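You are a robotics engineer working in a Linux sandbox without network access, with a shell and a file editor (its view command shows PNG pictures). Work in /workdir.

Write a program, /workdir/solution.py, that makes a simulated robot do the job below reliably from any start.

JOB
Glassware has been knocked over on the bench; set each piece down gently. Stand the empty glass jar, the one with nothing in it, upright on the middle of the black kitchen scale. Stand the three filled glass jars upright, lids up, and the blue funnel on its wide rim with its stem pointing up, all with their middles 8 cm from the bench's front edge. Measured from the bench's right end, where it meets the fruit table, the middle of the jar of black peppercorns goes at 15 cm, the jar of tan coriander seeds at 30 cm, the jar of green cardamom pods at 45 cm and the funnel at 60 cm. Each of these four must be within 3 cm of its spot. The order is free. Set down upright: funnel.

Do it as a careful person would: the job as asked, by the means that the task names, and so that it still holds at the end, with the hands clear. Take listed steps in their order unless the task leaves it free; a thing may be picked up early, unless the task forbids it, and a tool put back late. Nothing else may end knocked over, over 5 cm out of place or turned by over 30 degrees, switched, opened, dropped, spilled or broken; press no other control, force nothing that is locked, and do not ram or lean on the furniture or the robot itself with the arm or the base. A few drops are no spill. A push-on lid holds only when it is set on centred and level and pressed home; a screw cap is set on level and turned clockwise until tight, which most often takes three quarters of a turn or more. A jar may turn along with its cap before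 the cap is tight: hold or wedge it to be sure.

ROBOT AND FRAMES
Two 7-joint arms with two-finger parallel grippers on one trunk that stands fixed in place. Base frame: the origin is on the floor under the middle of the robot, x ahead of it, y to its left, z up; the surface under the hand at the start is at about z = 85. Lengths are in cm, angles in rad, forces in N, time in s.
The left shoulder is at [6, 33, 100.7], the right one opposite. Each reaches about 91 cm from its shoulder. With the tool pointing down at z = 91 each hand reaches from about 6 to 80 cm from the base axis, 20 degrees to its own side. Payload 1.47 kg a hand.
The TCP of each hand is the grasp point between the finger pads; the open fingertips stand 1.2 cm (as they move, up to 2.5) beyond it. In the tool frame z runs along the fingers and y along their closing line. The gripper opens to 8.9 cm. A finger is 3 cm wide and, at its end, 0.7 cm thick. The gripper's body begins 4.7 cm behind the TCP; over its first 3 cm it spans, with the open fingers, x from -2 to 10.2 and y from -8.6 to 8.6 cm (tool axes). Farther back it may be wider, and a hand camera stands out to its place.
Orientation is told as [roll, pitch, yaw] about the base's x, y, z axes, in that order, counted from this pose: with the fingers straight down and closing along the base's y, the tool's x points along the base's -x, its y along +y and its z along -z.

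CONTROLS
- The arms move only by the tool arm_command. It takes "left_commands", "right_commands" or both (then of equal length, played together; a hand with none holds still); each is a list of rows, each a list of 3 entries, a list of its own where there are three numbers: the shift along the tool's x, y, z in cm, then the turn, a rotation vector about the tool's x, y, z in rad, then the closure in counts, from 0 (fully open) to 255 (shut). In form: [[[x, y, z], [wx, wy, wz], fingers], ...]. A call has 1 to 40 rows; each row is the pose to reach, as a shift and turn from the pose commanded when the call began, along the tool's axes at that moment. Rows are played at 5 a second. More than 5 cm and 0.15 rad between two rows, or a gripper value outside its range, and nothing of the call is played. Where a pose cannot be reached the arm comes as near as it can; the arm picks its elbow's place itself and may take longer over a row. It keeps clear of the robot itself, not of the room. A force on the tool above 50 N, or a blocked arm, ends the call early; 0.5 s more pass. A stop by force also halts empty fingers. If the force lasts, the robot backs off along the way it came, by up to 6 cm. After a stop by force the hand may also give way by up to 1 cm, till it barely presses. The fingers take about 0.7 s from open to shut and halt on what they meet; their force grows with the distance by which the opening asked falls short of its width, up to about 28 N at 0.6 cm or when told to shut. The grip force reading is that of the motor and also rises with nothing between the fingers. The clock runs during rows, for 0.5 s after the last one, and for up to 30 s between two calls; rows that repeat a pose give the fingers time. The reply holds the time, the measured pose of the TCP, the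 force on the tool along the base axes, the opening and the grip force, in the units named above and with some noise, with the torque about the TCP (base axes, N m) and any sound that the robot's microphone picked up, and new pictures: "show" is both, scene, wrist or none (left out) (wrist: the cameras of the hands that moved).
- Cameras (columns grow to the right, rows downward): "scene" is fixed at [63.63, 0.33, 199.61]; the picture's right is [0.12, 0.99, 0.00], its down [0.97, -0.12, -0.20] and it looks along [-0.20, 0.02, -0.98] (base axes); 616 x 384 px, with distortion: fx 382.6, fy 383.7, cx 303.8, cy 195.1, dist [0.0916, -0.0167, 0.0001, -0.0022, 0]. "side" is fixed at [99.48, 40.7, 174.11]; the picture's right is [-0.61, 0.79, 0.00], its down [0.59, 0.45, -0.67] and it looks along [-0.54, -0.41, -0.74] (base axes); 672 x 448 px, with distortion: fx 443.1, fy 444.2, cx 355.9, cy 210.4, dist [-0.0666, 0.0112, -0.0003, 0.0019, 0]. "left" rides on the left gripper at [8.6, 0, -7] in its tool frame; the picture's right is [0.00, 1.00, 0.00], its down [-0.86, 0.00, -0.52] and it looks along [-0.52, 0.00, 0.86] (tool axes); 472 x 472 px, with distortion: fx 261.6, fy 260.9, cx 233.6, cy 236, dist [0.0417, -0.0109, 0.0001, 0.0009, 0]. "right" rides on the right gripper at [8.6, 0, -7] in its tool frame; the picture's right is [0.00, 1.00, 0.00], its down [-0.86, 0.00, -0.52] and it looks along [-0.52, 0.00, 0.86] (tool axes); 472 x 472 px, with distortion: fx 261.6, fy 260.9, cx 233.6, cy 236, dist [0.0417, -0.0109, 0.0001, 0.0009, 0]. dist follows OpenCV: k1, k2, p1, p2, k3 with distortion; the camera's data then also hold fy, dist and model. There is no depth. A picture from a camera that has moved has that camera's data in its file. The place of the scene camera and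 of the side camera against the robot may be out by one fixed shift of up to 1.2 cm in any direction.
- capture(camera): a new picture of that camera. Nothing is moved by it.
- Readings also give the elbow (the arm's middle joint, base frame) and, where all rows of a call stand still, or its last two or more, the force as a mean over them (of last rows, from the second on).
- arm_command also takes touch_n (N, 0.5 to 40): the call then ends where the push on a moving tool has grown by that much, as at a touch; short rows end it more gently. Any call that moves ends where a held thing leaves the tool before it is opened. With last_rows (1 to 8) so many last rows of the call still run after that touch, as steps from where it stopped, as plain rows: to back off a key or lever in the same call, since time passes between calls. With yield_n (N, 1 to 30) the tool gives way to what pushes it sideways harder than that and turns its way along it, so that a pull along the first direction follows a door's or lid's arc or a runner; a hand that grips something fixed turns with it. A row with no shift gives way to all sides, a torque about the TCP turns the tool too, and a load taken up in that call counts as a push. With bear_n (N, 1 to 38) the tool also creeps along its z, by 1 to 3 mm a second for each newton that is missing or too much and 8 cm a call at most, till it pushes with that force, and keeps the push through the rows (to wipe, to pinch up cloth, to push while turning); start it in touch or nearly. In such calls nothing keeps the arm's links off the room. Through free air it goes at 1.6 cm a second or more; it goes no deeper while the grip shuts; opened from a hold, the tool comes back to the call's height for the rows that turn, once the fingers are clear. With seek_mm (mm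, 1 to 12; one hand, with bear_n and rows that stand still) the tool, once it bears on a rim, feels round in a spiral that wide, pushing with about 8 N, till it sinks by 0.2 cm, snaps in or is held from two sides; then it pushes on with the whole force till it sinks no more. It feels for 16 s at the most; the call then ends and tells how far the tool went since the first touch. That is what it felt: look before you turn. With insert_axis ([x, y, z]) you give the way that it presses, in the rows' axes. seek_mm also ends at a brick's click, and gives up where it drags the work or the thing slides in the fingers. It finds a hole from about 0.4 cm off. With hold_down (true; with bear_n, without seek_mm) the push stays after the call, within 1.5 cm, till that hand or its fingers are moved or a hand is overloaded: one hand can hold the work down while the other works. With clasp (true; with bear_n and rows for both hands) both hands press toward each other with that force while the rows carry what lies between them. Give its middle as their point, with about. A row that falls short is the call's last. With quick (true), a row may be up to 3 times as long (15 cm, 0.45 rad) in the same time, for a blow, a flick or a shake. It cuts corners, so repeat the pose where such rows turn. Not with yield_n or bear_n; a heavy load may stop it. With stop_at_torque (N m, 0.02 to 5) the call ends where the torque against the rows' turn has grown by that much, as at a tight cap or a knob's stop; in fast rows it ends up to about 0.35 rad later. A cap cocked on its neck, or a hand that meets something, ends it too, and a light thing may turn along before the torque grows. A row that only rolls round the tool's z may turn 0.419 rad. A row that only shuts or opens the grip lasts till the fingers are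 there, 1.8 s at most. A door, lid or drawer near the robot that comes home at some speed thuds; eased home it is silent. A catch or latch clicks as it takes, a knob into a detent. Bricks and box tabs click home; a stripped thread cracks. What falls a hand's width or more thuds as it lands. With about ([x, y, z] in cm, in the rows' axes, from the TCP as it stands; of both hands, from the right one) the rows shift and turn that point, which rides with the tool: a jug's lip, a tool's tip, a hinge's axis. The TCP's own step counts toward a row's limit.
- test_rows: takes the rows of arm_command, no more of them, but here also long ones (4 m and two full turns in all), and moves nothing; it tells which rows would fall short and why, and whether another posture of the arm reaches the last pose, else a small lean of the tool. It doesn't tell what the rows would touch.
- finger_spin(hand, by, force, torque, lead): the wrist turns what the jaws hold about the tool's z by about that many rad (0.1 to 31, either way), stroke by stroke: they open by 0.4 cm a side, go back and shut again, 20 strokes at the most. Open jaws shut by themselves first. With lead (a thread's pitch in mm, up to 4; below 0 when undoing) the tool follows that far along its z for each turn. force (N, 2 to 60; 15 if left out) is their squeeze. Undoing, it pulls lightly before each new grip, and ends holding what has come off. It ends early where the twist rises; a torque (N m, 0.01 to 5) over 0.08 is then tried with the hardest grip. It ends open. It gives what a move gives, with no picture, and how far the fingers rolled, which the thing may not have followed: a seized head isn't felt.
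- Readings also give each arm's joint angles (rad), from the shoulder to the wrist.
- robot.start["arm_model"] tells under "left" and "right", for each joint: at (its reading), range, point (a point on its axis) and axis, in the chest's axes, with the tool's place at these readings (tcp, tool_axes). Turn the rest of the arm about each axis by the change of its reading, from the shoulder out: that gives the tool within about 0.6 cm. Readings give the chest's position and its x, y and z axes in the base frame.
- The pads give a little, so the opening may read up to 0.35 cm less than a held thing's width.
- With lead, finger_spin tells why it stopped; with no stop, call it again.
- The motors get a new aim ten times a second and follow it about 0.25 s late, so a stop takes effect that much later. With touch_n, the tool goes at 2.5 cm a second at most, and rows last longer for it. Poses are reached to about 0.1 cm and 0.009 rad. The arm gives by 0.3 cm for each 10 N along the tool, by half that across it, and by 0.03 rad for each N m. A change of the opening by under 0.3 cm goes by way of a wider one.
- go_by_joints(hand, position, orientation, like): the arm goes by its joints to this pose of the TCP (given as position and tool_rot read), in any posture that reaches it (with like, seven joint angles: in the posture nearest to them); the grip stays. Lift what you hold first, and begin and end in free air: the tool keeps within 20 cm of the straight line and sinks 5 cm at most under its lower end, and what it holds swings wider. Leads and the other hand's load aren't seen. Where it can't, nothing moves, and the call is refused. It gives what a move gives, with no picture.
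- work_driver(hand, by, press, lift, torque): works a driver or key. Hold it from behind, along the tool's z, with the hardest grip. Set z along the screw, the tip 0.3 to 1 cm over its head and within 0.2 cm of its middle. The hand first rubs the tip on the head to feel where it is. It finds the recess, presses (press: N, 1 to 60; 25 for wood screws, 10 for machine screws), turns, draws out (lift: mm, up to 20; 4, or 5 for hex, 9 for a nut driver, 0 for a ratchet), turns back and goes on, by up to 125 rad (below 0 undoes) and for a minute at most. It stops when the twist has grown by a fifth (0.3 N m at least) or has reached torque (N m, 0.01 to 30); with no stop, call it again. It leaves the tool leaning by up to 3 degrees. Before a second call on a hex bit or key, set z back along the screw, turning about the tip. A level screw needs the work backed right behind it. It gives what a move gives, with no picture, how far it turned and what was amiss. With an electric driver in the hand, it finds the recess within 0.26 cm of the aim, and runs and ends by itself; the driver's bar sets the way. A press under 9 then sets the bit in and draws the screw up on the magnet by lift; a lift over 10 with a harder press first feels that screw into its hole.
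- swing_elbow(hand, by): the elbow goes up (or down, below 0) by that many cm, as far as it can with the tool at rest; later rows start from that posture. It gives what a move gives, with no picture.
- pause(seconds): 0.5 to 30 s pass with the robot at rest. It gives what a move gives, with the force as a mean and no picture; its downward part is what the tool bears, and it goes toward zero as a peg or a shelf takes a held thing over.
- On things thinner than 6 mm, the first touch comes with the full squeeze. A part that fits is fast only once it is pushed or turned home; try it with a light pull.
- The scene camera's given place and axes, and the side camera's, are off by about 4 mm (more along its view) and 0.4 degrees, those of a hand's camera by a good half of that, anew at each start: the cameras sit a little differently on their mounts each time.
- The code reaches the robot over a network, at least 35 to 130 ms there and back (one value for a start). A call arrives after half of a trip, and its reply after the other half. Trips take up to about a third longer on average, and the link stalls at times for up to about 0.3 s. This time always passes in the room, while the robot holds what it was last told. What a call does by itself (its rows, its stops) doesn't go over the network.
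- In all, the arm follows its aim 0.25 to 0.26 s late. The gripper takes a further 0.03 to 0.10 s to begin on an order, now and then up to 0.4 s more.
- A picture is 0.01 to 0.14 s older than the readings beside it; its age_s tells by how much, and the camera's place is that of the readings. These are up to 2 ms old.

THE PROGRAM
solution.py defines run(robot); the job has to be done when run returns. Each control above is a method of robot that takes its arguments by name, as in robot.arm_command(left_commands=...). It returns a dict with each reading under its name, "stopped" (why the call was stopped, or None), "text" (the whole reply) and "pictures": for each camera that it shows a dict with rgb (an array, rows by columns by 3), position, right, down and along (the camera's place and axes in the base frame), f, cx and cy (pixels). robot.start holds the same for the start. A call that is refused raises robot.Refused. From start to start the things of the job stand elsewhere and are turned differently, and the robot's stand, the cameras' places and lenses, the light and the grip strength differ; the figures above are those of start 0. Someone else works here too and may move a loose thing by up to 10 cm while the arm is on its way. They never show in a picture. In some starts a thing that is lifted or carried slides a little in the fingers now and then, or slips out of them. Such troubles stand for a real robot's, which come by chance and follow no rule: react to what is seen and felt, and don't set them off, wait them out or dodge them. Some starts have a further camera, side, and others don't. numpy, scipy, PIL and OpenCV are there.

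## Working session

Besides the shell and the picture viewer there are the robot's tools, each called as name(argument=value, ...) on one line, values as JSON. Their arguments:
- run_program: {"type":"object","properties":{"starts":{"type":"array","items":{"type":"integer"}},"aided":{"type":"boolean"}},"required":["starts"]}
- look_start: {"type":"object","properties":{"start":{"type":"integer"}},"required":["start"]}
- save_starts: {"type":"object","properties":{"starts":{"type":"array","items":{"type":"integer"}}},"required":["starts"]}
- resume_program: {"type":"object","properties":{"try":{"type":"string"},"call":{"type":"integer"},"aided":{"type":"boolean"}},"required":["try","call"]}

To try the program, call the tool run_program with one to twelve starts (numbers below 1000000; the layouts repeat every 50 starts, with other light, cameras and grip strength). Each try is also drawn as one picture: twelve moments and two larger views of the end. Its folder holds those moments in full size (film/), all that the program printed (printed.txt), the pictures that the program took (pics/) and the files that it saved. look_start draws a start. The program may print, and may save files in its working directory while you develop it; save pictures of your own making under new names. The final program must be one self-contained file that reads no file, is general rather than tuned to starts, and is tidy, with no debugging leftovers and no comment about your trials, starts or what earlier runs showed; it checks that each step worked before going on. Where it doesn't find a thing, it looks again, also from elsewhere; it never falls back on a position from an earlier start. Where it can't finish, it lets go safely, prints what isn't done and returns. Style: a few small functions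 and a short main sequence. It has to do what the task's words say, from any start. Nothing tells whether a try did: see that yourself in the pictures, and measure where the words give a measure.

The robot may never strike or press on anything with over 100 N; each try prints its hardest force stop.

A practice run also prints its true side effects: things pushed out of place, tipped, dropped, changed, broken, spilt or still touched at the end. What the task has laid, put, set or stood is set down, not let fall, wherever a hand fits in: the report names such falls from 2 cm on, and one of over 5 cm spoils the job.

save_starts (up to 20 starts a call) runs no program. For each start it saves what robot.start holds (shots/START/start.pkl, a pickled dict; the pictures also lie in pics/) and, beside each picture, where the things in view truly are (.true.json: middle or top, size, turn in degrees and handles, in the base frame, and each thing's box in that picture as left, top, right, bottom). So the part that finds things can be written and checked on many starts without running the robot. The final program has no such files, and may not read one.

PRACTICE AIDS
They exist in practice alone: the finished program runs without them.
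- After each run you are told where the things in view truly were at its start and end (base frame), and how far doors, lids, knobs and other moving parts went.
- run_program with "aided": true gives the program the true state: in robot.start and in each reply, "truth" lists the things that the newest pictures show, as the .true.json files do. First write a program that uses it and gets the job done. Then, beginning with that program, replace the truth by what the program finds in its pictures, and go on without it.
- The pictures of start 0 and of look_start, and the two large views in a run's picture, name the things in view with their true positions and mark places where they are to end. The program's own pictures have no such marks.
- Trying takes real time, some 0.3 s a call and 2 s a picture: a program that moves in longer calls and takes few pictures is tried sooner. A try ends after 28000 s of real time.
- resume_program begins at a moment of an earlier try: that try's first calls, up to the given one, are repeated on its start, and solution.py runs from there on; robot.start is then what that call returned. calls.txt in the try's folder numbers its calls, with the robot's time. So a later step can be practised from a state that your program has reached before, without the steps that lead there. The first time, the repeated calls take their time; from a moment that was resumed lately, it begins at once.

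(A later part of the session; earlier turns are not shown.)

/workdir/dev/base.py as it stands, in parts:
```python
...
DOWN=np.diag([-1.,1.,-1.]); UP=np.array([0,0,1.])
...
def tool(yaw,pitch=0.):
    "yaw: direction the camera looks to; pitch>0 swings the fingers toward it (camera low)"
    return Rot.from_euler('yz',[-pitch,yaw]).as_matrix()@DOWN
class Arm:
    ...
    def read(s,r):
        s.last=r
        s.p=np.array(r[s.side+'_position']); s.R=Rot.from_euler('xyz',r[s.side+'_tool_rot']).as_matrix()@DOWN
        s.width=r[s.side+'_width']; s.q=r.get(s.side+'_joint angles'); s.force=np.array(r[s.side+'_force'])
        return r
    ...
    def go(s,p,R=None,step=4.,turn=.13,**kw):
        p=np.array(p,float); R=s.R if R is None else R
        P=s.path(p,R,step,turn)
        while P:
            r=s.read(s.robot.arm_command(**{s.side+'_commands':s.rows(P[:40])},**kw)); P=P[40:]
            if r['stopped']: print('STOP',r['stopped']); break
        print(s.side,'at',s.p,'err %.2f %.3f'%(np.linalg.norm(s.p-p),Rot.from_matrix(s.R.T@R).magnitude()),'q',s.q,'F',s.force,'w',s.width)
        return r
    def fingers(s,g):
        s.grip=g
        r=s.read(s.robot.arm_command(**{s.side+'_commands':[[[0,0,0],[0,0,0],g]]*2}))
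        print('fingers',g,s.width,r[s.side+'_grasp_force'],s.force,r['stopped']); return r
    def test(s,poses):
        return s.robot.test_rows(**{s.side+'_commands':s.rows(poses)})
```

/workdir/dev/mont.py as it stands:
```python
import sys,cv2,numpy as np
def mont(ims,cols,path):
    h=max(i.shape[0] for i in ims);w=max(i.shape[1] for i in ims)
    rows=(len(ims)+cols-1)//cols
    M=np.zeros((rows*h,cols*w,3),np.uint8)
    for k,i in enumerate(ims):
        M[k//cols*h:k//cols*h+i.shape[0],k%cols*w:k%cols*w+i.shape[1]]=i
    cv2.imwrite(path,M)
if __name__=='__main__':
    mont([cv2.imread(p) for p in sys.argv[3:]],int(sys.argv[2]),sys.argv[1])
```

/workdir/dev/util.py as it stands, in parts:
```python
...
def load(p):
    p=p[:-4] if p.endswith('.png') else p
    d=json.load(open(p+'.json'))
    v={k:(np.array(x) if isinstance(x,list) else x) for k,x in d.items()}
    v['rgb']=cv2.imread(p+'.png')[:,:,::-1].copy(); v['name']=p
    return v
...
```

View /workdir/out/a.png

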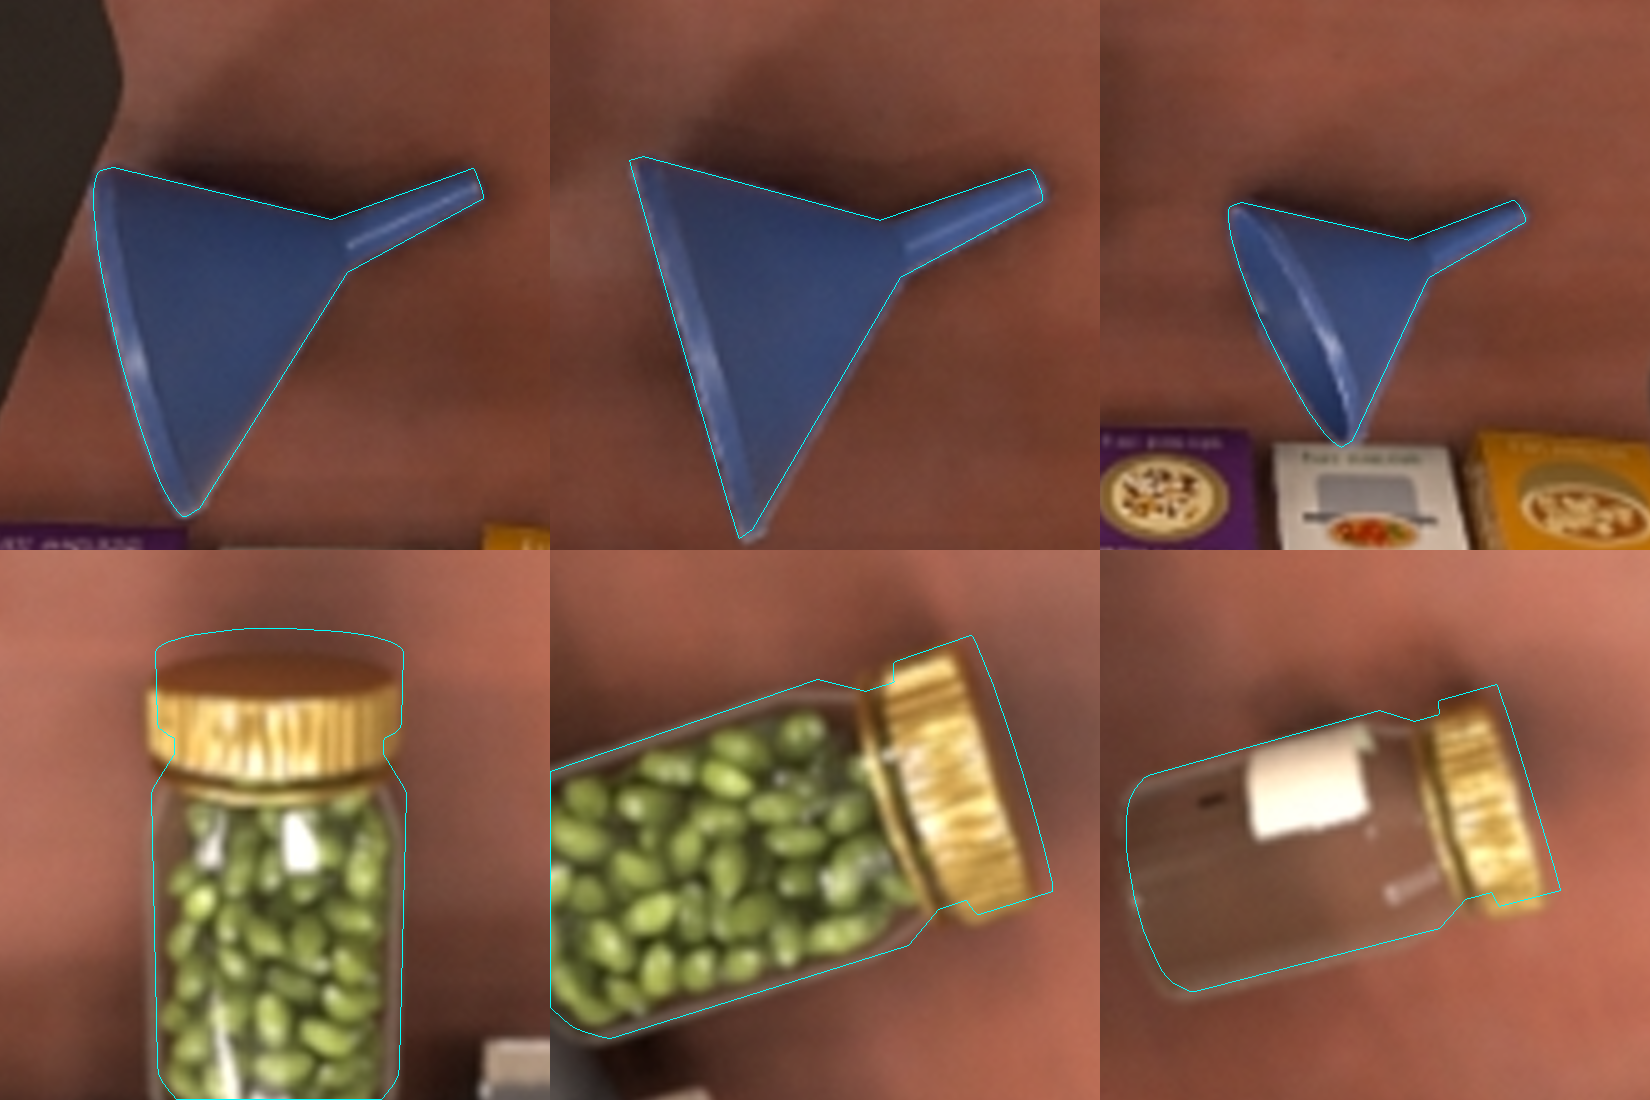

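```bash
cd /workdir; cat > dev/kin.py <<'E'
class Chain:
    def __init__(s,start,side):
        m=start['arm_model'][side]; C=np.array(start['chest axes']).T; o=np.array(start['chest position'])
        s.at,s.range=np.array(m['at']),np.array(m['range'])
        s.points,s.axes=np.array(m['point'])@C.T+o,np.array(m['axis'])@C.T
        s.tcp,s.tool=C@m['tcp']+o,C@np.array(m['tool_axes']).T
    def forward(s,q):
        n=len(q);R=np.tile(np.eye(3),(n,1,1));t=np.zeros((n,3));P=np.zeros((n,7,3));A=np.zeros((n,7,3))
        for j in range(7):
            P[:,j],A[:,j]=R@s.points[j]+t,R@s.axes[j]
            R=R@Rot.from_rotvec(np.outer(q[:,j]-s.at[j],s.axes[j])).as_matrix()
            t=P[:,j]-R@s.points[j]
        return R@s.tcp+t,R@s.tool,P,A
    def solve(s,q,p,R,its=40):
        q=q.copy()
        for k in range(its+1):
            t,T,P,A=s.forward(q)
            e=np.hstack([(p-t)/30,Rot.from_matrix(R@T.transpose(0,2,1)).as_rotvec()])
            if k==its: return q,np.linalg.norm(e,axis=1),P
            J=np.concatenate([np.cross(A,t[:,None]-P)/30,A],2).transpose(0,2,1)
            pull=np.zeros_like(q); pull[:,2]=-.2*q[:,2]
            if k>its-4: pull*=0
            r=e-np.einsum('nij,nj->ni',J,pull)
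            dq=pull+np.einsum('nji,nj->ni',J,np.linalg.solve(J@J.transpose(0,2,1)+.003*np.eye(6),r[...,None])[...,0])
            dq/=np.maximum(1,np.abs(dq).max(1,keepdims=True)/.4)
            q=np.clip(q+dq,s.range[:,0]+.05,s.range[:,1]-.05)
E
cat > dev/t2.py <<'E'
exec(open('dev/base.py').read());exec(open('dev/kin.py').read())
np.set_printoptions(precision=2,suppress=True,linewidth=150)
st=pickle.load(open('shots/0/start.pkl','rb'))
C={k:Chain(st,k) for k in('left','right')}
print(C['right'].forward(np.array([[2.901, -1.543, -0.773, 1.524, -1.525, 2.407, -3.06]]))[::2])
def ik(side,p,R):
    seeds=np.array([[0,.3,0,1.2,0,1,j] for j in(-2,0,2)],float)
    q,e,P=C[side].solve(seeds,np.array(p),R)
    for a,b,c in zip(q,e,P):
        if b<.01: print('  ',a,c[3],c[4])
d=np.radians
for n,side,p,R in [('card pick','right',[53,-9,88.3],tool(np.pi,-d(45))),('card pickL','left',[53,-9,88.3],tool(np.pi,-d(45))),('card place','right',[35,-2,91],tool(np.pi,d(45))),
 ('cor pick','right',[62,-22,88.3],tool(-np.pi/2,-d(45))),('cor place','right',[35,-17,91],tool(-np.pi/2,d(45))),('cor place','right',[35,-17,91],tool(np.pi,d(45))),
 ('pep pick','right',[71,-23,93],tool(0,d(20))),('pep place','right',[35,-32,93],tool(0,d(20))),
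 ('emp pick','left',[52,7,88.3],tool(np.pi,-d(45))),('emp place','left',[41,33,93],tool(np.pi,d(45))),
 ('fun pick','left',[71,29,88.3],tool(1.8,-d(55))),('fun place','left',[35,13,95],tool(np.pi,d(58))),('fun place','left',[35,13,95],tool(1.8,d(58))),('fun place','left',[35,13,95],tool(-2,d(58)))]:
    print(n);ik(side,p,R)
E
python3 dev/t2.py
```

```text
(array([[ 49.95,  -8.79, 104.81]]), array([[[  6.01, -32.99, 100.69],
        [  6.01, -32.99, 100.69],
        [ 34.46, -39.97, 101.5 ],
        [ 35.23, -36.39, 105.26],
        [ 49.28, -15.5 , 129.73],
        [ 49.28, -15.5 , 129.73],
        [ 50.64,  -8.37, 119.76]]]))
card pick
   [ 0.46  0.1   0.03  2.34 -1.64  0.35  2.01] [ 13.26 -29.18 129.31] [ 37.82 -15.88 108.02]
   [ 0.47  0.1   0.02  2.34 -1.64  0.34  2.01] [ 13.25 -29.15 129.31] [ 37.82 -15.88 108.03]
   [ 0.48  0.1   0.01  2.34 -1.64  0.34  2.01] [ 13.24 -29.14 129.31] [ 37.82 -15.88 108.03]
card pickL
   [ 0.83  0.41  0.01  1.93 -1.24  0.59  1.85] [ 17.1   20.75 125.45] [ 37.03  -1.7  107.23]
   [ 0.83  0.41  0.01  1.93 -1.24  0.59  1.85] [ 17.1   20.76 125.45] [ 37.03  -1.7  107.23]
   [ 0.83  0.41  0.01  1.93 -1.24  0.6   1.85] [ 17.1   20.76 125.45] [ 37.03  -1.7  107.23]
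card place
   [0.58 0.43 0.   1.72 0.4  1.69 0.49] [ 20.13 -23.7  125.2 ] [ 47.69  -5.54 113.22]
   [0.58 0.43 0.   1.72 0.4  1.69 0.49] [ 20.14 -23.73 125.2 ] [ 47.69  -5.55 113.21]
   [0.57 0.43 0.01 1.72 0.4  1.68 0.49] [ 20.17 -23.76 125.2 ] [ 47.69  -5.55 113.21]
cor pick
   [-0.07  0.48  0.    1.77  0.88  1.15 -2.13] [ 24.19 -34.34 124.23] [ 55.55 -36.59 108.61]
   [-0.08  0.48  0.01  1.77  0.88  1.15 -2.13] [ 24.18 -34.37 124.23] [ 55.55 -36.6  108.61]
cor place
   [ 0.84  0.07  0.01  2.21 -0.49  1.51 -0.52] [ 10.78 -27.57 129.57] [ 31.19  -4.21 113.12]
   [ 0.84  0.07  0.01  2.21 -0.49  1.51 -0.52] [ 10.78 -27.57 129.57] [ 31.19  -4.21 113.12]
cor place
   [ 0.33  0.22 -0.    2.    0.23  1.68  0.26] [ 16.96 -29.26 128.12] [ 47.25 -18.96 113.65]
   [0.33 0.22 0.   2.   0.23 1.68 0.26] [ 16.96 -29.28 128.12] [ 47.25 -18.96 113.65]
   [0.32 0.22 0.01 2.   0.23 1.68 0.26] [ 16.97 -29.3  128.12] [ 47.25 -18.97 113.65]
pep pick
   [ 0.16  0.43  0.01  1.69 -0.09  0.67 -2.91] [ 22.86 -30.23 125.08] [ 55.6  -24.73 113.66]
pep place
   [ 0.11 -0.94 -0.08  2.98 -0.12  0.76 -3.  ] [-14.48 -35.76 122.1 ] [ 19.48 -32.98 113.61]
emp pick
   [ 0.52  0.11  0.03  2.34 -1.59  0.39  2.  ] [ 13.11  28.71 129.28] [ 36.8  13.9 108. ]
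   [ 0.54  0.11  0.02  2.34 -1.59  0.38  2.  ] [ 13.09  28.68 129.28] [ 36.8  13.9 108. ]
   [ 0.54  0.11  0.01  2.34 -1.59  0.38  2.  ] [ 13.08  28.66 129.28] [ 36.8  13.9 108. ]
emp place
   [ 0.    0.3  -0.01  1.81  0.    1.81 -0.  ] [ 19.81  32.97 127.07] [ 53.08  33.   115.82]
   [0.   0.3  0.   1.81 0.   1.81 0.  ] [ 19.81  33.   127.07] [ 53.08  33.01 115.82]
   [-0.    0.3   0.01  1.81 -0.    1.81  0.  ] [ 19.81  33.04 127.07] [ 53.08  33.01 115.82]
fun pick
   [-0.22  0.73  0.    1.46  1.05  1.22 -2.09] [ 28.84  38.11 119.1 ] [ 60.49  45.08 105.55]
   [-0.22  0.73  0.01  1.46  1.05  1.22 -2.09] [ 28.83  38.17 119.1 ] [ 60.48  45.08 105.55]
   [-0.23  0.73  0.01  1.46  1.05  1.22 -2.09] [ 28.83  38.19 119.1 ] [ 60.48  45.08 105.55]
fun place
   [ 0.37  0.4  -0.    1.73  0.33  1.98  0.33] [ 21.11  27.24 125.69] [ 52.13  15.49 114.16]
   [0.36 0.4  0.   1.73 0.33 1.97 0.33] [ 21.12  27.29 125.69] [ 52.13  15.5  114.16]
   [0.36 0.4  0.01 1.73 0.33 1.97 0.34] [ 21.14  27.33 125.69] [ 52.13  15.51 114.16]
fun place
   [ 0.89  0.36  0.01  1.8  -0.4   1.93 -0.39] [ 15.54  21.27 126.33] [ 36.08  -4.42 114.03]
   [ 0.89  0.36  0.01  1.8  -0.4   1.93 -0.39] [ 15.52  21.26 126.33] [ 36.08  -4.42 114.03]
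fun place
   [ 0.05 -0.13 -0.    2.45  0.92  1.44  0.75] [  7.43  32.94 130.42] [ 37.76  31.53 112.77]
   [ 0.05 -0.13  0.    2.45  0.92  1.44  0.75] [  7.43  32.94 130.42] [ 37.76  31.53 112.77]
```

```bash
cd /workdir; cat > dev/e2.py <<'E'
np.set_printoptions(precision=2,suppress=True,linewidth=150)
d=np.radians
def jump(A,C,p,R):
    q,e,P=C.solve(np.array([[0,.3,0,1.2,0,1,j] for j in(-2,0,2)],float),np.array(p,float),R)
    q=q[np.argmin(e.round(3))]
    r=A.read(A.robot.go_by_joints(hand=A.side,position=list(map(float,p)),orientation=Rot.from_matrix(R@DOWN).as_euler('xyz').tolist(),like=q.tolist()))
    print('jump',q,A.q,A.p,r['stopped'],r['time_s'])
def show(r,name):
    print('   T',[(t['centre'],t['yaw'],t['tilt']) for t in r['truth'] if t['name']==name])
def move(A,C,p,yaw,pitch,goal,h,yaw2,pitch2,name,opening=0):
    print('=====',name,p)
    p=np.array(p,float);R=tool(yaw,pitch)
    jump(A,C,p-R[:,2]*8+UP*6,R); A.robot.capture(camera=A.side)
    if opening: A.fingers(opening)
    A.go(p-R[:,2]*4+UP,R,show='wrist'); A.go(p,R,touch_n=6,show='wrist')
    A.fingers(255)
    r=A.go(p+UP*7,R,step=2,show='both'); show(r,name)
    R2=tool(yaw2,pitch2); g=np.array([*goal[:2],goal[2]+h])
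    print(A.test([(g+UP*5,R2)])['text'])
    r=A.go(g+UP*5,R2,step=2,turn=.1,show='both'); show(r,name)
    r=A.go(g-UP*1.5,R2,step=.5,touch_n=2,show='both'); show(r,name)
    A.fingers(0)
    r=A.go(A.p-R2[:,2]*7+UP*2,R2,step=2,show='both'); show(r,name)
    A.go(A.p+UP*8,R2)
def run(robot):
    L,R=Arm(robot,'left'),Arm(robot,'right'); CL,CR=Chain(robot.start,'left'),Chain(robot.start,'right')
    jump(L,CL,[35,45,118],tool(np.pi,0))
    J='glass spice jar'
    move(R,CR,[70.6,-23.4,93.2],d(-80),d(0),[35,-32,85],8.2,d(-120),0,J)
    move(R,CR,[62,-21.3,88.2],-np.pi/2,-d(45),[35,-17.,85],5.85,-np.pi/2,d(45),J)
    move(R,CR,[52.9,-8.8,88.2],np.pi,-d(45),[35,-2,85],5.85,np.pi,d(45),J)
    jump(R,CR,[35,-45,118],tool(np.pi,0))
    move(L,CL,[51.9,6.9,88.2],np.pi,-d(45),[41,33,86.8],5.85,np.pi,d(45),J)
    a=np.array([np.cos(1.8)*np.cos(.4),np.sin(1.8)*np.cos(.4),-np.sin(.4)]); b=np.array([73.7,18.7,90.2])
    T=tool(1.8,-d(55)); p=b+a*8.8-T[:,2]*1.7; p[2]=88.05
    move(L,CL,p,1.8,-d(55),[35,13,85],9.8,np.pi,d(58),'funnel',110)
E
cat dev/base.py dev/kin.py dev/e2.py > solution.py
```

```text
(no output)
```

run_program(starts=[0], aided=true)

```text
start 0: the program crashed; ended at 3 s after 2 calls; force stops 0; side effects: none; picture: runs/004_start0/film.png
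truly, at the start (base frame, cm): glass spice jar middle [53.1, 6.9, 87.7], turned -90.0 degrees; kitchen scale pan top [40.8, 33.0, 86.8], turned -90.0 degrees; glass spice jar middle [54.1, -8.8, 87.7], turned -90.0 degrees; packing bench top [40.0, 55.0, 85.0], turned -90.0 degrees; glass spice jar middle [62.0, -20.1, 87.7], turned 0.0 degrees; glass spice jar middle [70.6, -23.4, 89.6], turned -100.0 degrees; funnel middle [73.3, 24.4, 87.4], turned -8.0 degrees; lid middle [48.8, 6.9, 87.7], turned -90.0 degrees; kitchen scale tare button middle [30.4, 27.5, 86.9], slid to -0.0 (shut 0.0, open 0.2); kitchen scale middle [39.0, 33.0, 85.9], turned -90.0 degrees
truly, at the end (base frame, cm): glass spice jar middle [53.1, 6.9, 87.7], turned -90.0 degrees; kitchen scale pan top [40.8, 33.0, 86.8], turned -90.0 degrees; glass spice jar middle [54.1, -8.8, 87.7], turned -90.0 degrees; packing bench top [40.0, 55.0, 85.0], turned -90.0 degrees; glass spice jar middle [62.0, -20.1, 87.7], turned 0.0 degrees; glass spice jar middle [70.6, -23.4, 89.6], turned -100.0 degrees; funnel middle [73.3, 24.4, 87.4], turned -8.0 degrees; kitchen scale middle [39.0, 33.0, 85.9], turned -90.0 degrees; kitchen scale tare button middle [30.4, 27.5, 86.9], slid to -0.0 (shut 0.0, open 0.2); flour scoop middle [64.0, 47.5, 87.1], turned 0.0 degrees; chickpea tub middle [62.0, 60.0, 88.8], turned -90.0 degrees
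truly, parts that move: kitchen scale tare button slides from 0 (shut) to 2 (open) mm: -0 at the start, -0 to -0 on the way, -0 at the end
jump [-0.35 -0.47 -0.03  1.87 -0.01  1.74 -0.38] [-0.325, -0.473, -0.045, 1.871, -0.021, 1.744, -0.365] [ 34.96  44.98 118.01] None 3.1
===== glass spice jar [70.6, -23.4, 93.2]
Traceback (most recent call last):
  File "solution.py", line 92, in run
    move(R,CR,[70.6,-23.4,93.2],d(-80),d(0),[35,-32,85],8.2,d(-120),0,J)
    ~~~~^^^^^^^^^^^^^^^^^^^^^^^^^^^^^^^^^^^^^^^^^^^^^^^^^^^^^^^^^^^^^^^^
  File "solution.py", line 76, in move
    jump(A,C,p-R[:,2]*8+UP*6,R); A.robot.capture(camera=A.side)
    ~~~~^^^^^^^^^^^^^^^^^^^^^^^
  File "solution.py", line 69, in jump
    r=A.read(A.robot.go_by_joints(hand=A.side,position=list(map(float,p)),orientation=Rot.from_matrix(R@DOWN).as_euler('xyz').tolist(),like=q.tolist()))
             ~~~~~~~~~~~~~~~~~~~~^^^^^^^^^^^^^^^^^^^^^^^^^^^^^^^^^^^^^^^^^^^^^^^^^^^^^^^^^^^^^^^^^^^^^^^^^^^^^^^^^^^^^^^^^^^^^^^^^^^^^^^^^^^^^^^^^^^^^^
Refused: it found no way there; nothing moved
```

```bash
cd /workdir; sed -i 's/d(-80),d(0),\[35,-32,85\],8.2,d(-120),0,J/np.pi,d(-20),[35,-32,85],8.2,d(150),d(-20),J/' dev/e2.py; cat dev/base.py dev/kin.py dev/e2.py > solution.py
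```

```text
(no output)
```

run_program(starts=[0], aided=true)

```text
start 0: the program ran to its end; ended at 112 s after 63 calls; force stops 0; side effects: none; picture: runs/005_start0/film.png
truly, at the start (base frame, cm): glass spice jar middle [53.1, 6.9, 87.7], turned -90.0 degrees; kitchen scale pan top [40.8, 33.0, 86.8], turned -90.0 degrees; glass spice jar middle [54.1, -8.8, 87.7], turned -90.0 degrees; packing bench top [40.0, 55.0, 85.0], turned -90.0 degrees; glass spice jar middle [62.0, -20.1, 87.7], turned 0.0 degrees; glass spice jar middle [70.6, -23.4, 89.6], turned -100.0 degrees; funnel middle [73.3, 24.4, 87.4], turned -8.0 degrees; lid middle [48.8, 6.9, 87.7], turned -90.0 degrees; kitchen scale tare button middle [30.4, 27.5, 86.9], slid to -0.0 (shut 0.0, open 0.2); kitchen scale middle [39.0, 33.0, 85.9], turned -90.0 degrees
truly, at the end (base frame, cm): glass spice jar middle [40.5, 33.1, 91.4], turned -29.0 degrees; kitchen scale pan top [40.8, 33.0, 86.8], turned -90.0 degrees; glass spice jar middle [34.4, -2.1, 89.6], turned -106.0 degrees; packing bench top [40.0, 55.0, 85.0], turned -90.0 degrees; glass spice jar middle [35.1, -17.6, 89.6], turned -70.0 degrees; glass spice jar middle [35.0, -31.9, 89.6], turned -131.0 degrees; funnel middle [33.0, 13.8, 91.2], turned 134.0 degrees; lid middle [34.4, -2.1, 93.9], turned -106.0 degrees; lid middle [40.5, 33.1, 95.7], turned -29.0 degrees; lid middle [35.0, -31.9, 93.9], turned -131.0 degrees; kitchen scale tare button middle [30.4, 27.5, 86.9], slid to -0.0 (shut 0.0, open 0.2); kitchen scale middle [39.0, 33.0, 85.9], turned -90.0 degrees; cash box key middle [59.6, -2.7, 87.6], turned to -90.0 degrees (shut 0.0, open -90.0); lid middle [35.1, -17.6, 93.9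], turned -70.0 degrees; cash box lid middle [67.9, -3.0, 91.6], turned to -0.0 degrees (shut 0.0, open 105.0); papaya middle [43.5, -64.5, 86.1], turned 89.0 degrees
truly, parts that move: kitchen scale tare button slides from 0 (shut) to 2 (open) mm: -0 at the start, -0 to -0 on the way, -0 at the end; cash box lid turns from 0 (shut) to 105 (open) degrees: -0 at the start, -0 to -0 on the way, -0 at the end; cash box key turns from 0 (shut) to -90 (open) degrees: -90 at the start, -90 to -90 on the way, -90 at the end; second top base unit drawer slides from 0 (shut) to 475 (open) mm: 0 at the start, 0 to 0 on the way, 0 at the end
, -0.065] F [-0.7 -0.6 -1.4] w 5.43
   T [([40.6, 33.1, 96.5], -29.0, 0), ([34.4, -2.1, 89.6], -106.0, 0), ([35.1, -17.6, 89.6], -70.0, 0), ([35.0, -31.9, 89.6], -131.0, 0)]
STOP stopped in row 12 (left hand): the force on the tool changed by as much as was asked; the commanded pose now lies on the row's line, as far along as the tool got
left at [40.96 33.12 92.83] err 1.68 0.002 q [0.271, 0.321, -0.307, 1.817, 0.054, 1.806, -0.07] F [0.2 0.5 1. ] w 5.43
   T [([40.5, 33.1, 91.5], -29.0, 0), ([34.4, -2.1, 89.6], -106.0, 0), ([35.1, -17.6, 89.6], -70.0, 0), ([35.0, -31.9, 89.6], -131.0, 0)]
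fingers 0 8.89 0.0 [0.1 0.  0.1] None
left at [45.87 33.   99.84] err 0.13 0.001 q [0.232, 0.442, -0.302, 1.438, 0.07, 2.063, -0.086] F [0.2 0.  0.2] w 8.89
   T [([40.5, 33.1, 91.4], -29.0, 0), ([34.4, -2.1, 89.6], -106.0, 0), ([35.1, -17.6, 89.6], -70.0, 0), ([35.0, -31.9, 89.6], -131.0, 0)]
left at [ 45.99  33.   107.95] err 0.16 0.003 q [0.206, 0.459, -0.297, 1.178, 0.065, 2.302, -0.093] F [-0.7 -0.4 -0.9] w 8.89
===== funnel [71.54 27.95 88.05]
jump [-0.33  0.62  0.    1.35  0.97  1.42 -1.96] [-0.321, 0.625, -0.007, 1.349, 0.974, 1.421, -1.958] [70.08 34.4  98.6 ] None 91.5
fingers 110 5.07 0.0 [0.  0.6 0.1] None
left at [70.83 31.33 91.52] err 0.26 0.002 q [-0.279, 0.696, 0.024, 1.426, 1.007, 1.283, -2.049] F [-0.3 -0.6  0.1] w 5.07
left at [71.49 28.   87.9 ] err 0.17 0.001 q [-0.236, 0.744, 0.051, 1.45, 1.037, 1.19, -2.079] F [0.6 0.8 0.3] w 5.07
fingers 255 1.84 27.7 [ 0.  -0.6 -0.1] None
left at [71.57 27.61 95.1 ] err 0.34 0.002 q [-0.236, 0.644, 0.052, 1.422, 1.002, 1.257, -1.962] F [ 0.5 -0.4 -0.1] w 1.84
   T [([73.2, 23.9, 94.7], -8.0, 113)]
every row is in reach
left at [35.02 13.03 99.84] err 0.05 0.003 q [0.372, 0.351, -0.017, 1.658, 0.351, 2.091, 0.372] F [0.2 0.8 0. ] w 1.84
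   T [([33.0, 13.7, 96.3], 134.0, 1)]
STOP stopped in row 13 (left hand): the force on the tool changed by as much as was asked; the commanded pose now lies on the row's line, as far along as the tool got
left at [35.   13.03 94.77] err 1.47 0.004 q [0.408, 0.4, -0.054, 1.733, 0.342, 1.976, 0.321] F [0.  0.  0.2] w 1.84
   T [([33.0, 13.8, 91.3], 134.0, 0)]
fingers 0 8.85 0.0 [ 0.4 -0.1 -0.2] None
left at [ 40.87  13.19 100.49] err 0.17 0.004 q [0.356, 0.552, -0.056, 1.337, 0.349, 2.22, 0.363] F [-0.4 -0.2 -0.5] w 8.85
   T [([33.0, 13.8, 91.2], 134.0, 0)]
left at [ 41.06  13.16 108.55] err 0.20 0.005 q [0.326, 0.562, -0.042, 1.098, 0.412, 2.436, 0.457] F [ 0.4  0.5 -0.4] w 8.85
```

```bash
cd /workdir; grep -v '^   T' runs/005_start0/printed.txt | head -48 | cut -c1-170; ls runs/005_start0/pics/*.png | xargs -n1 basename | tr '\n' ' '
```

```text
jump [-0.35 -0.47 -0.03  1.87 -0.01  1.74 -0.38] [-0.325, -0.471, -0.042, 1.873, -0.023, 1.742, -0.367] [ 35.06  44.98 117.94] None 3.2
===== glass spice jar [70.6, -23.4, 93.2]
jump [ 0.18  0.24 -0.    1.57 -0.07  0.99  0.2 ] [0.182, 0.243, -0.009, 1.564, -0.07, 0.997, 0.202] [ 67.88 -23.39 106.7 ] None 6.9
right at [ 69.23 -23.22  98.09] err 0.22 0.003 q [0.18, 0.326, -0.012, 1.698, -0.079, 0.777, 0.215] F [-0.1 -0.2  0.2] w 8.88
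right at [ 70.66 -23.53  93.2 ] err 0.14 0.005 q [0.169, 0.415, -0.012, 1.716, -0.075, 0.663, 0.209] F [ 0.1 -0.3 -0.2] w 8.88
fingers 255 5.29 28.5 [-1.1  0.4  1.4] None
right at [ 70.56 -23.43 100.1 ] err 0.11 0.005 q [0.171, 0.358, -0.009, 1.592, -0.073, 0.852, 0.201] F [ 0.5 -0.6 -2.5] w 5.29
every row is in reach
right at [ 35.04 -32.07  98.02] err 0.20 0.003 q [0.124, -0.913, 0.051, 2.803, -0.211, 0.99, 0.777] F [ 0.8 -0.6 -2.6] w 5.29
STOP stopped in row 12 (right hand): the force on the tool changed by as much as was asked; the commanded pose now lies on the row's line, as far along as the tool got
right at [ 35.12 -31.97  93.22] err 1.53 0.003 q [0.106, -0.866, 0.065, 2.92, -0.229, 0.824, 0.81] F [-0.3 -0.6 -1.6] w 5.29
fingers 0 8.86 0.1 [-0.4 -0.4 -0.1] None
right at [ 32.85 -30.66 101.77] err 0.23 0.010 q [0.15, -1.014, 0.099, 2.737, -0.164, 1.154, 0.791] F [-0.2  0.   1. ] w 8.86
right at [ 32.86 -30.65 109.8 ] err 0.03 0.004 q [0.138, -0.953, 0.093, 2.48, -0.154, 1.351, 0.737] F [-0.1 -0.5 -0.3] w 8.86
===== glass spice jar [62, -21.3, 88.2]
jump [-0.19  0.37  0.    1.62  0.78  1.41 -1.99] [-0.168, 0.37, -0.023, 1.613, 0.787, 1.414, -1.991] [ 61.99 -27.    99.82] None 28.7
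right at [ 61.85 -24.11  91.93] err 0.18 0.004 q [-0.129, 0.431, 0.012, 1.744, 0.836, 1.229, -2.094] F [-0.5  1.3  0.7] w 8.86
right at [ 61.99 -21.25  88.32] err 0.13 0.003 q [-0.093, 0.478, 0.042, 1.778, 0.873, 1.129, -2.121] F [ 0.5 -0.7 -0.4] w 8.86
fingers 255 5.32 27.8 [0.4 0.4 0.2] None
right at [ 62.06 -21.3   95.11] err 0.11 0.002 q [-0.103, 0.389, 0.038, 1.723, 0.827, 1.236, -2.007] F [-0.2  0.6 -2.2] w 5.32
every row is in reach
right at [ 35.06 -16.87  96.07] err 0.26 0.002 q [0.414, 0.003, 0.45, 2.14, -0.48, 1.644, -0.578] F [-0.6 -0.8 -1.6] w 5.32
STOP stopped in row 13 (right hand): the force on the tool changed by as much as was asked; the commanded pose now lies on the row's line, as far along as the tool got
right at [ 35.1  -16.99  90.79] err 1.44 0.003 q [0.412, 0.086, 0.447, 2.208, -0.51, 1.525, -0.496] F [-1.2  0.2  0.5] w 5.32
fingers 0 8.84 0.0 [-0.6 -0.2  0. ] None
right at [ 35.12 -12.02  97.8 ] err 0.07 0.001 q [0.468, 0.12, 0.489, 1.957, -0.473, 1.758, -0.52] F [ 0.9 -0.2  0. ] w 8.84
right at [ 35.01 -12.01 105.67] err 0.17 0.003 q [0.473, 0.065, 0.492, 1.796, -0.471, 1.943, -0.618] F [-0.5 -0.6 -0.2] w 8.84
===== glass spice jar [52.9, -8.8, 88.2]
jump [ 0.48 -0.31  0.13  2.5  -0.99  0.47  1.42] [0.438, -0.318, 0.169, 2.508, -0.972, 0.452, 1.412] [47.24 -8.87 99.87] None 49.4
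right at [50.01 -8.73 91.91] err 0.15 0.002 q [0.314, -0.063, 0.227, 2.443, -1.435, 0.367, 1.836] F [ 0.4 -0.8  0.9] w 8.84
right at [52.91 -8.91 88.31] err 0.16 0.010 q [0.297, 0.103, 0.209, 2.344, -1.634, 0.372, 1.99] F [ 0.2 -0.4  0.1] w 8.84
fingers 255 5.2 27.7 [1.2 0.6 0.5] None
right at [52.91 -8.81 95.15] err 0.05 0.004 q [0.29, -0.059, 0.213, 2.37, -1.265, 0.351, 1.625] F [-0.1  0.2 -1.5] w 5.2
every row is in reach
right at [34.96 -1.85 96.03] err 0.24 0.003 q [0.407, 0.386, 0.209, 1.644, 0.356, 1.778, 0.579] F [-0.9  0.2 -1.6] w 5.2
STOP stopped in row 13 (right hand): the force on the tool changed by as much as was asked; the commanded pose now lies on the row's line, as far along as the tool got
right at [34.99 -2.05 90.92] err 1.57 0.004 q [0.412, 0.435, 0.204, 1.719, 0.34, 1.662, 0.538] F [-1.1  0.6  0.1] w 5.2
fingers 0 8.89 0.0 [ 0.5 -0.1 -1.3] None
right at [40.01 -2.14 97.73] err 0.18 0.004 q [0.38, 0.529, 0.195, 1.382, 0.323, 1.908, 0.585] F [ 0.8  0.  -0.9] w 8.89
right at [ 39.95  -2.17 105.75] err 0.07 0.002 q [0.374, 0.525, 0.209, 1.166, 0.356, 2.114, 0.674] F [ 0.4 -0.4 -0.1] w 8.89
jump [-0.35 -0.47 -0.03  1.87 -0.01  1.74 -0.38] [-0.33, -0.471, -0.042, 1.869, -0.017, 1.745, -0.367] [ 34.97 -45.03 117.98] None 68.9
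===== glass spice jar [51.9, 6.9, 88.2]
jump [ 0.56 -0.3   0.13  2.48 -0.99  0.52  1.47] [0.525, -0.298, 0.157, 2.482, -0.983, 0.52, 1.466] [46.21  6.93 99.86] None 71.7
left at [49.18  6.77 92.02] err 0.17 0.004 q [0.417, -0.052, 0.185, 2.429, -1.395, 0.41, 1.836] F [ 0.3  0.7 -0.2] w 8.87
left at [51.86  6.92 88.19] err 0.05 0.003 q [0.398, 0.108, 0.166, 2.34, -1.602, 0.398, 2.007] F [ 0.3 -1.1  0.1] w 8.87
fingers 255 5.43 28.3 [-0.2 -0.3  0.6] None
left at [51.82  6.89 95.08] err 0.14 0.006 q [0.394, -0.054, 0.175, 2.361, -1.246, 0.405, 1.656] F [ 0.2  0.2 -0.6] w 5.43
every row is in reach
000_left.png 000_right.png 000_scene.png 000_side.png 004_right.png 005_right.png 006_right.png 009_right.png 009_scene.png 011_right.png 011_scene.png 012_right.png 012_scene.png 014_right.png 014_scene.png 017_right.png 018_right.png 020_right.png 022_right.png 022_scene.png 024_right.png 024_scene.png 025_right.png 025_scene.png 027_right.png 027_scene.png 030_right.png 031_right.png 033_right.png 035_right.png 035_scene.png 037_right.png 037_scene.png 038_right.png 038_scene.png 040_right.png 040_scene.png 045_left.png 046_left.png 047_left.png 049_left.png 049_scene.png 051_left.png 051_scene.png 052_left.png 052_scene.png 054_left.png 054_scene.png 057_left.png 060_left.png 061_left.png 063_left.png 063_scene.png 065_left.png 065_scene.png 066_left.png 066_scene.png 068_left.png 068_scene.png 
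```

View /workdir/runs/005_start0/film.png

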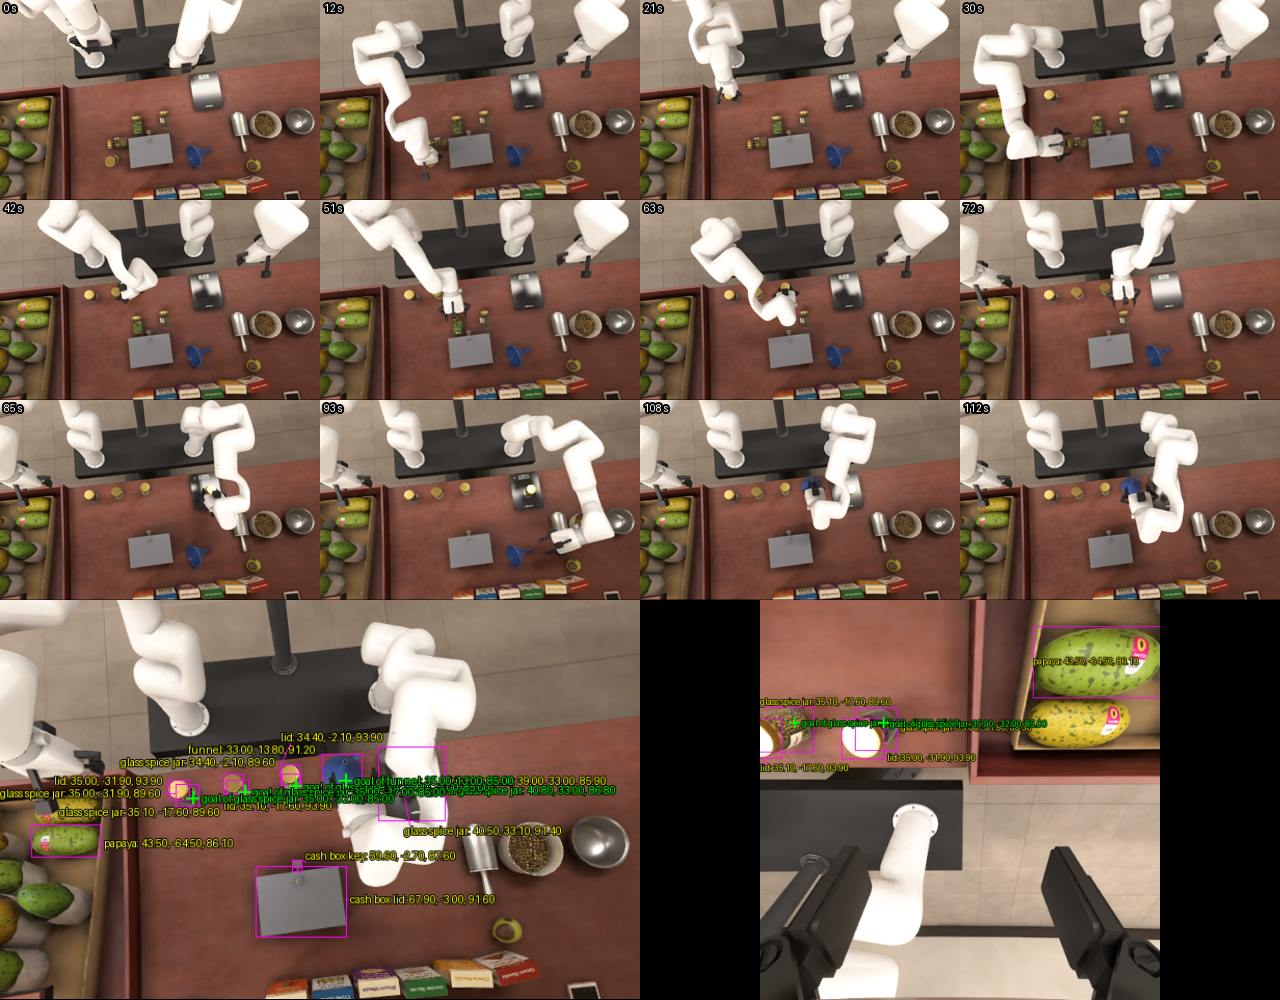

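```bash
cd /workdir/runs/005_start0/pics; python3 ../../../dev/mont.py ../../../out/a.png 4 004_right.png 005_right.png 009_right.png 012_right.png 017_right.png 018_right.png 022_right.png 025_right.png 045_left.png 049_left.png 051_left.png 054_left.png 057_left.png 060_left.png 063_left.png 066_left.png
```

```text
(no output)
```

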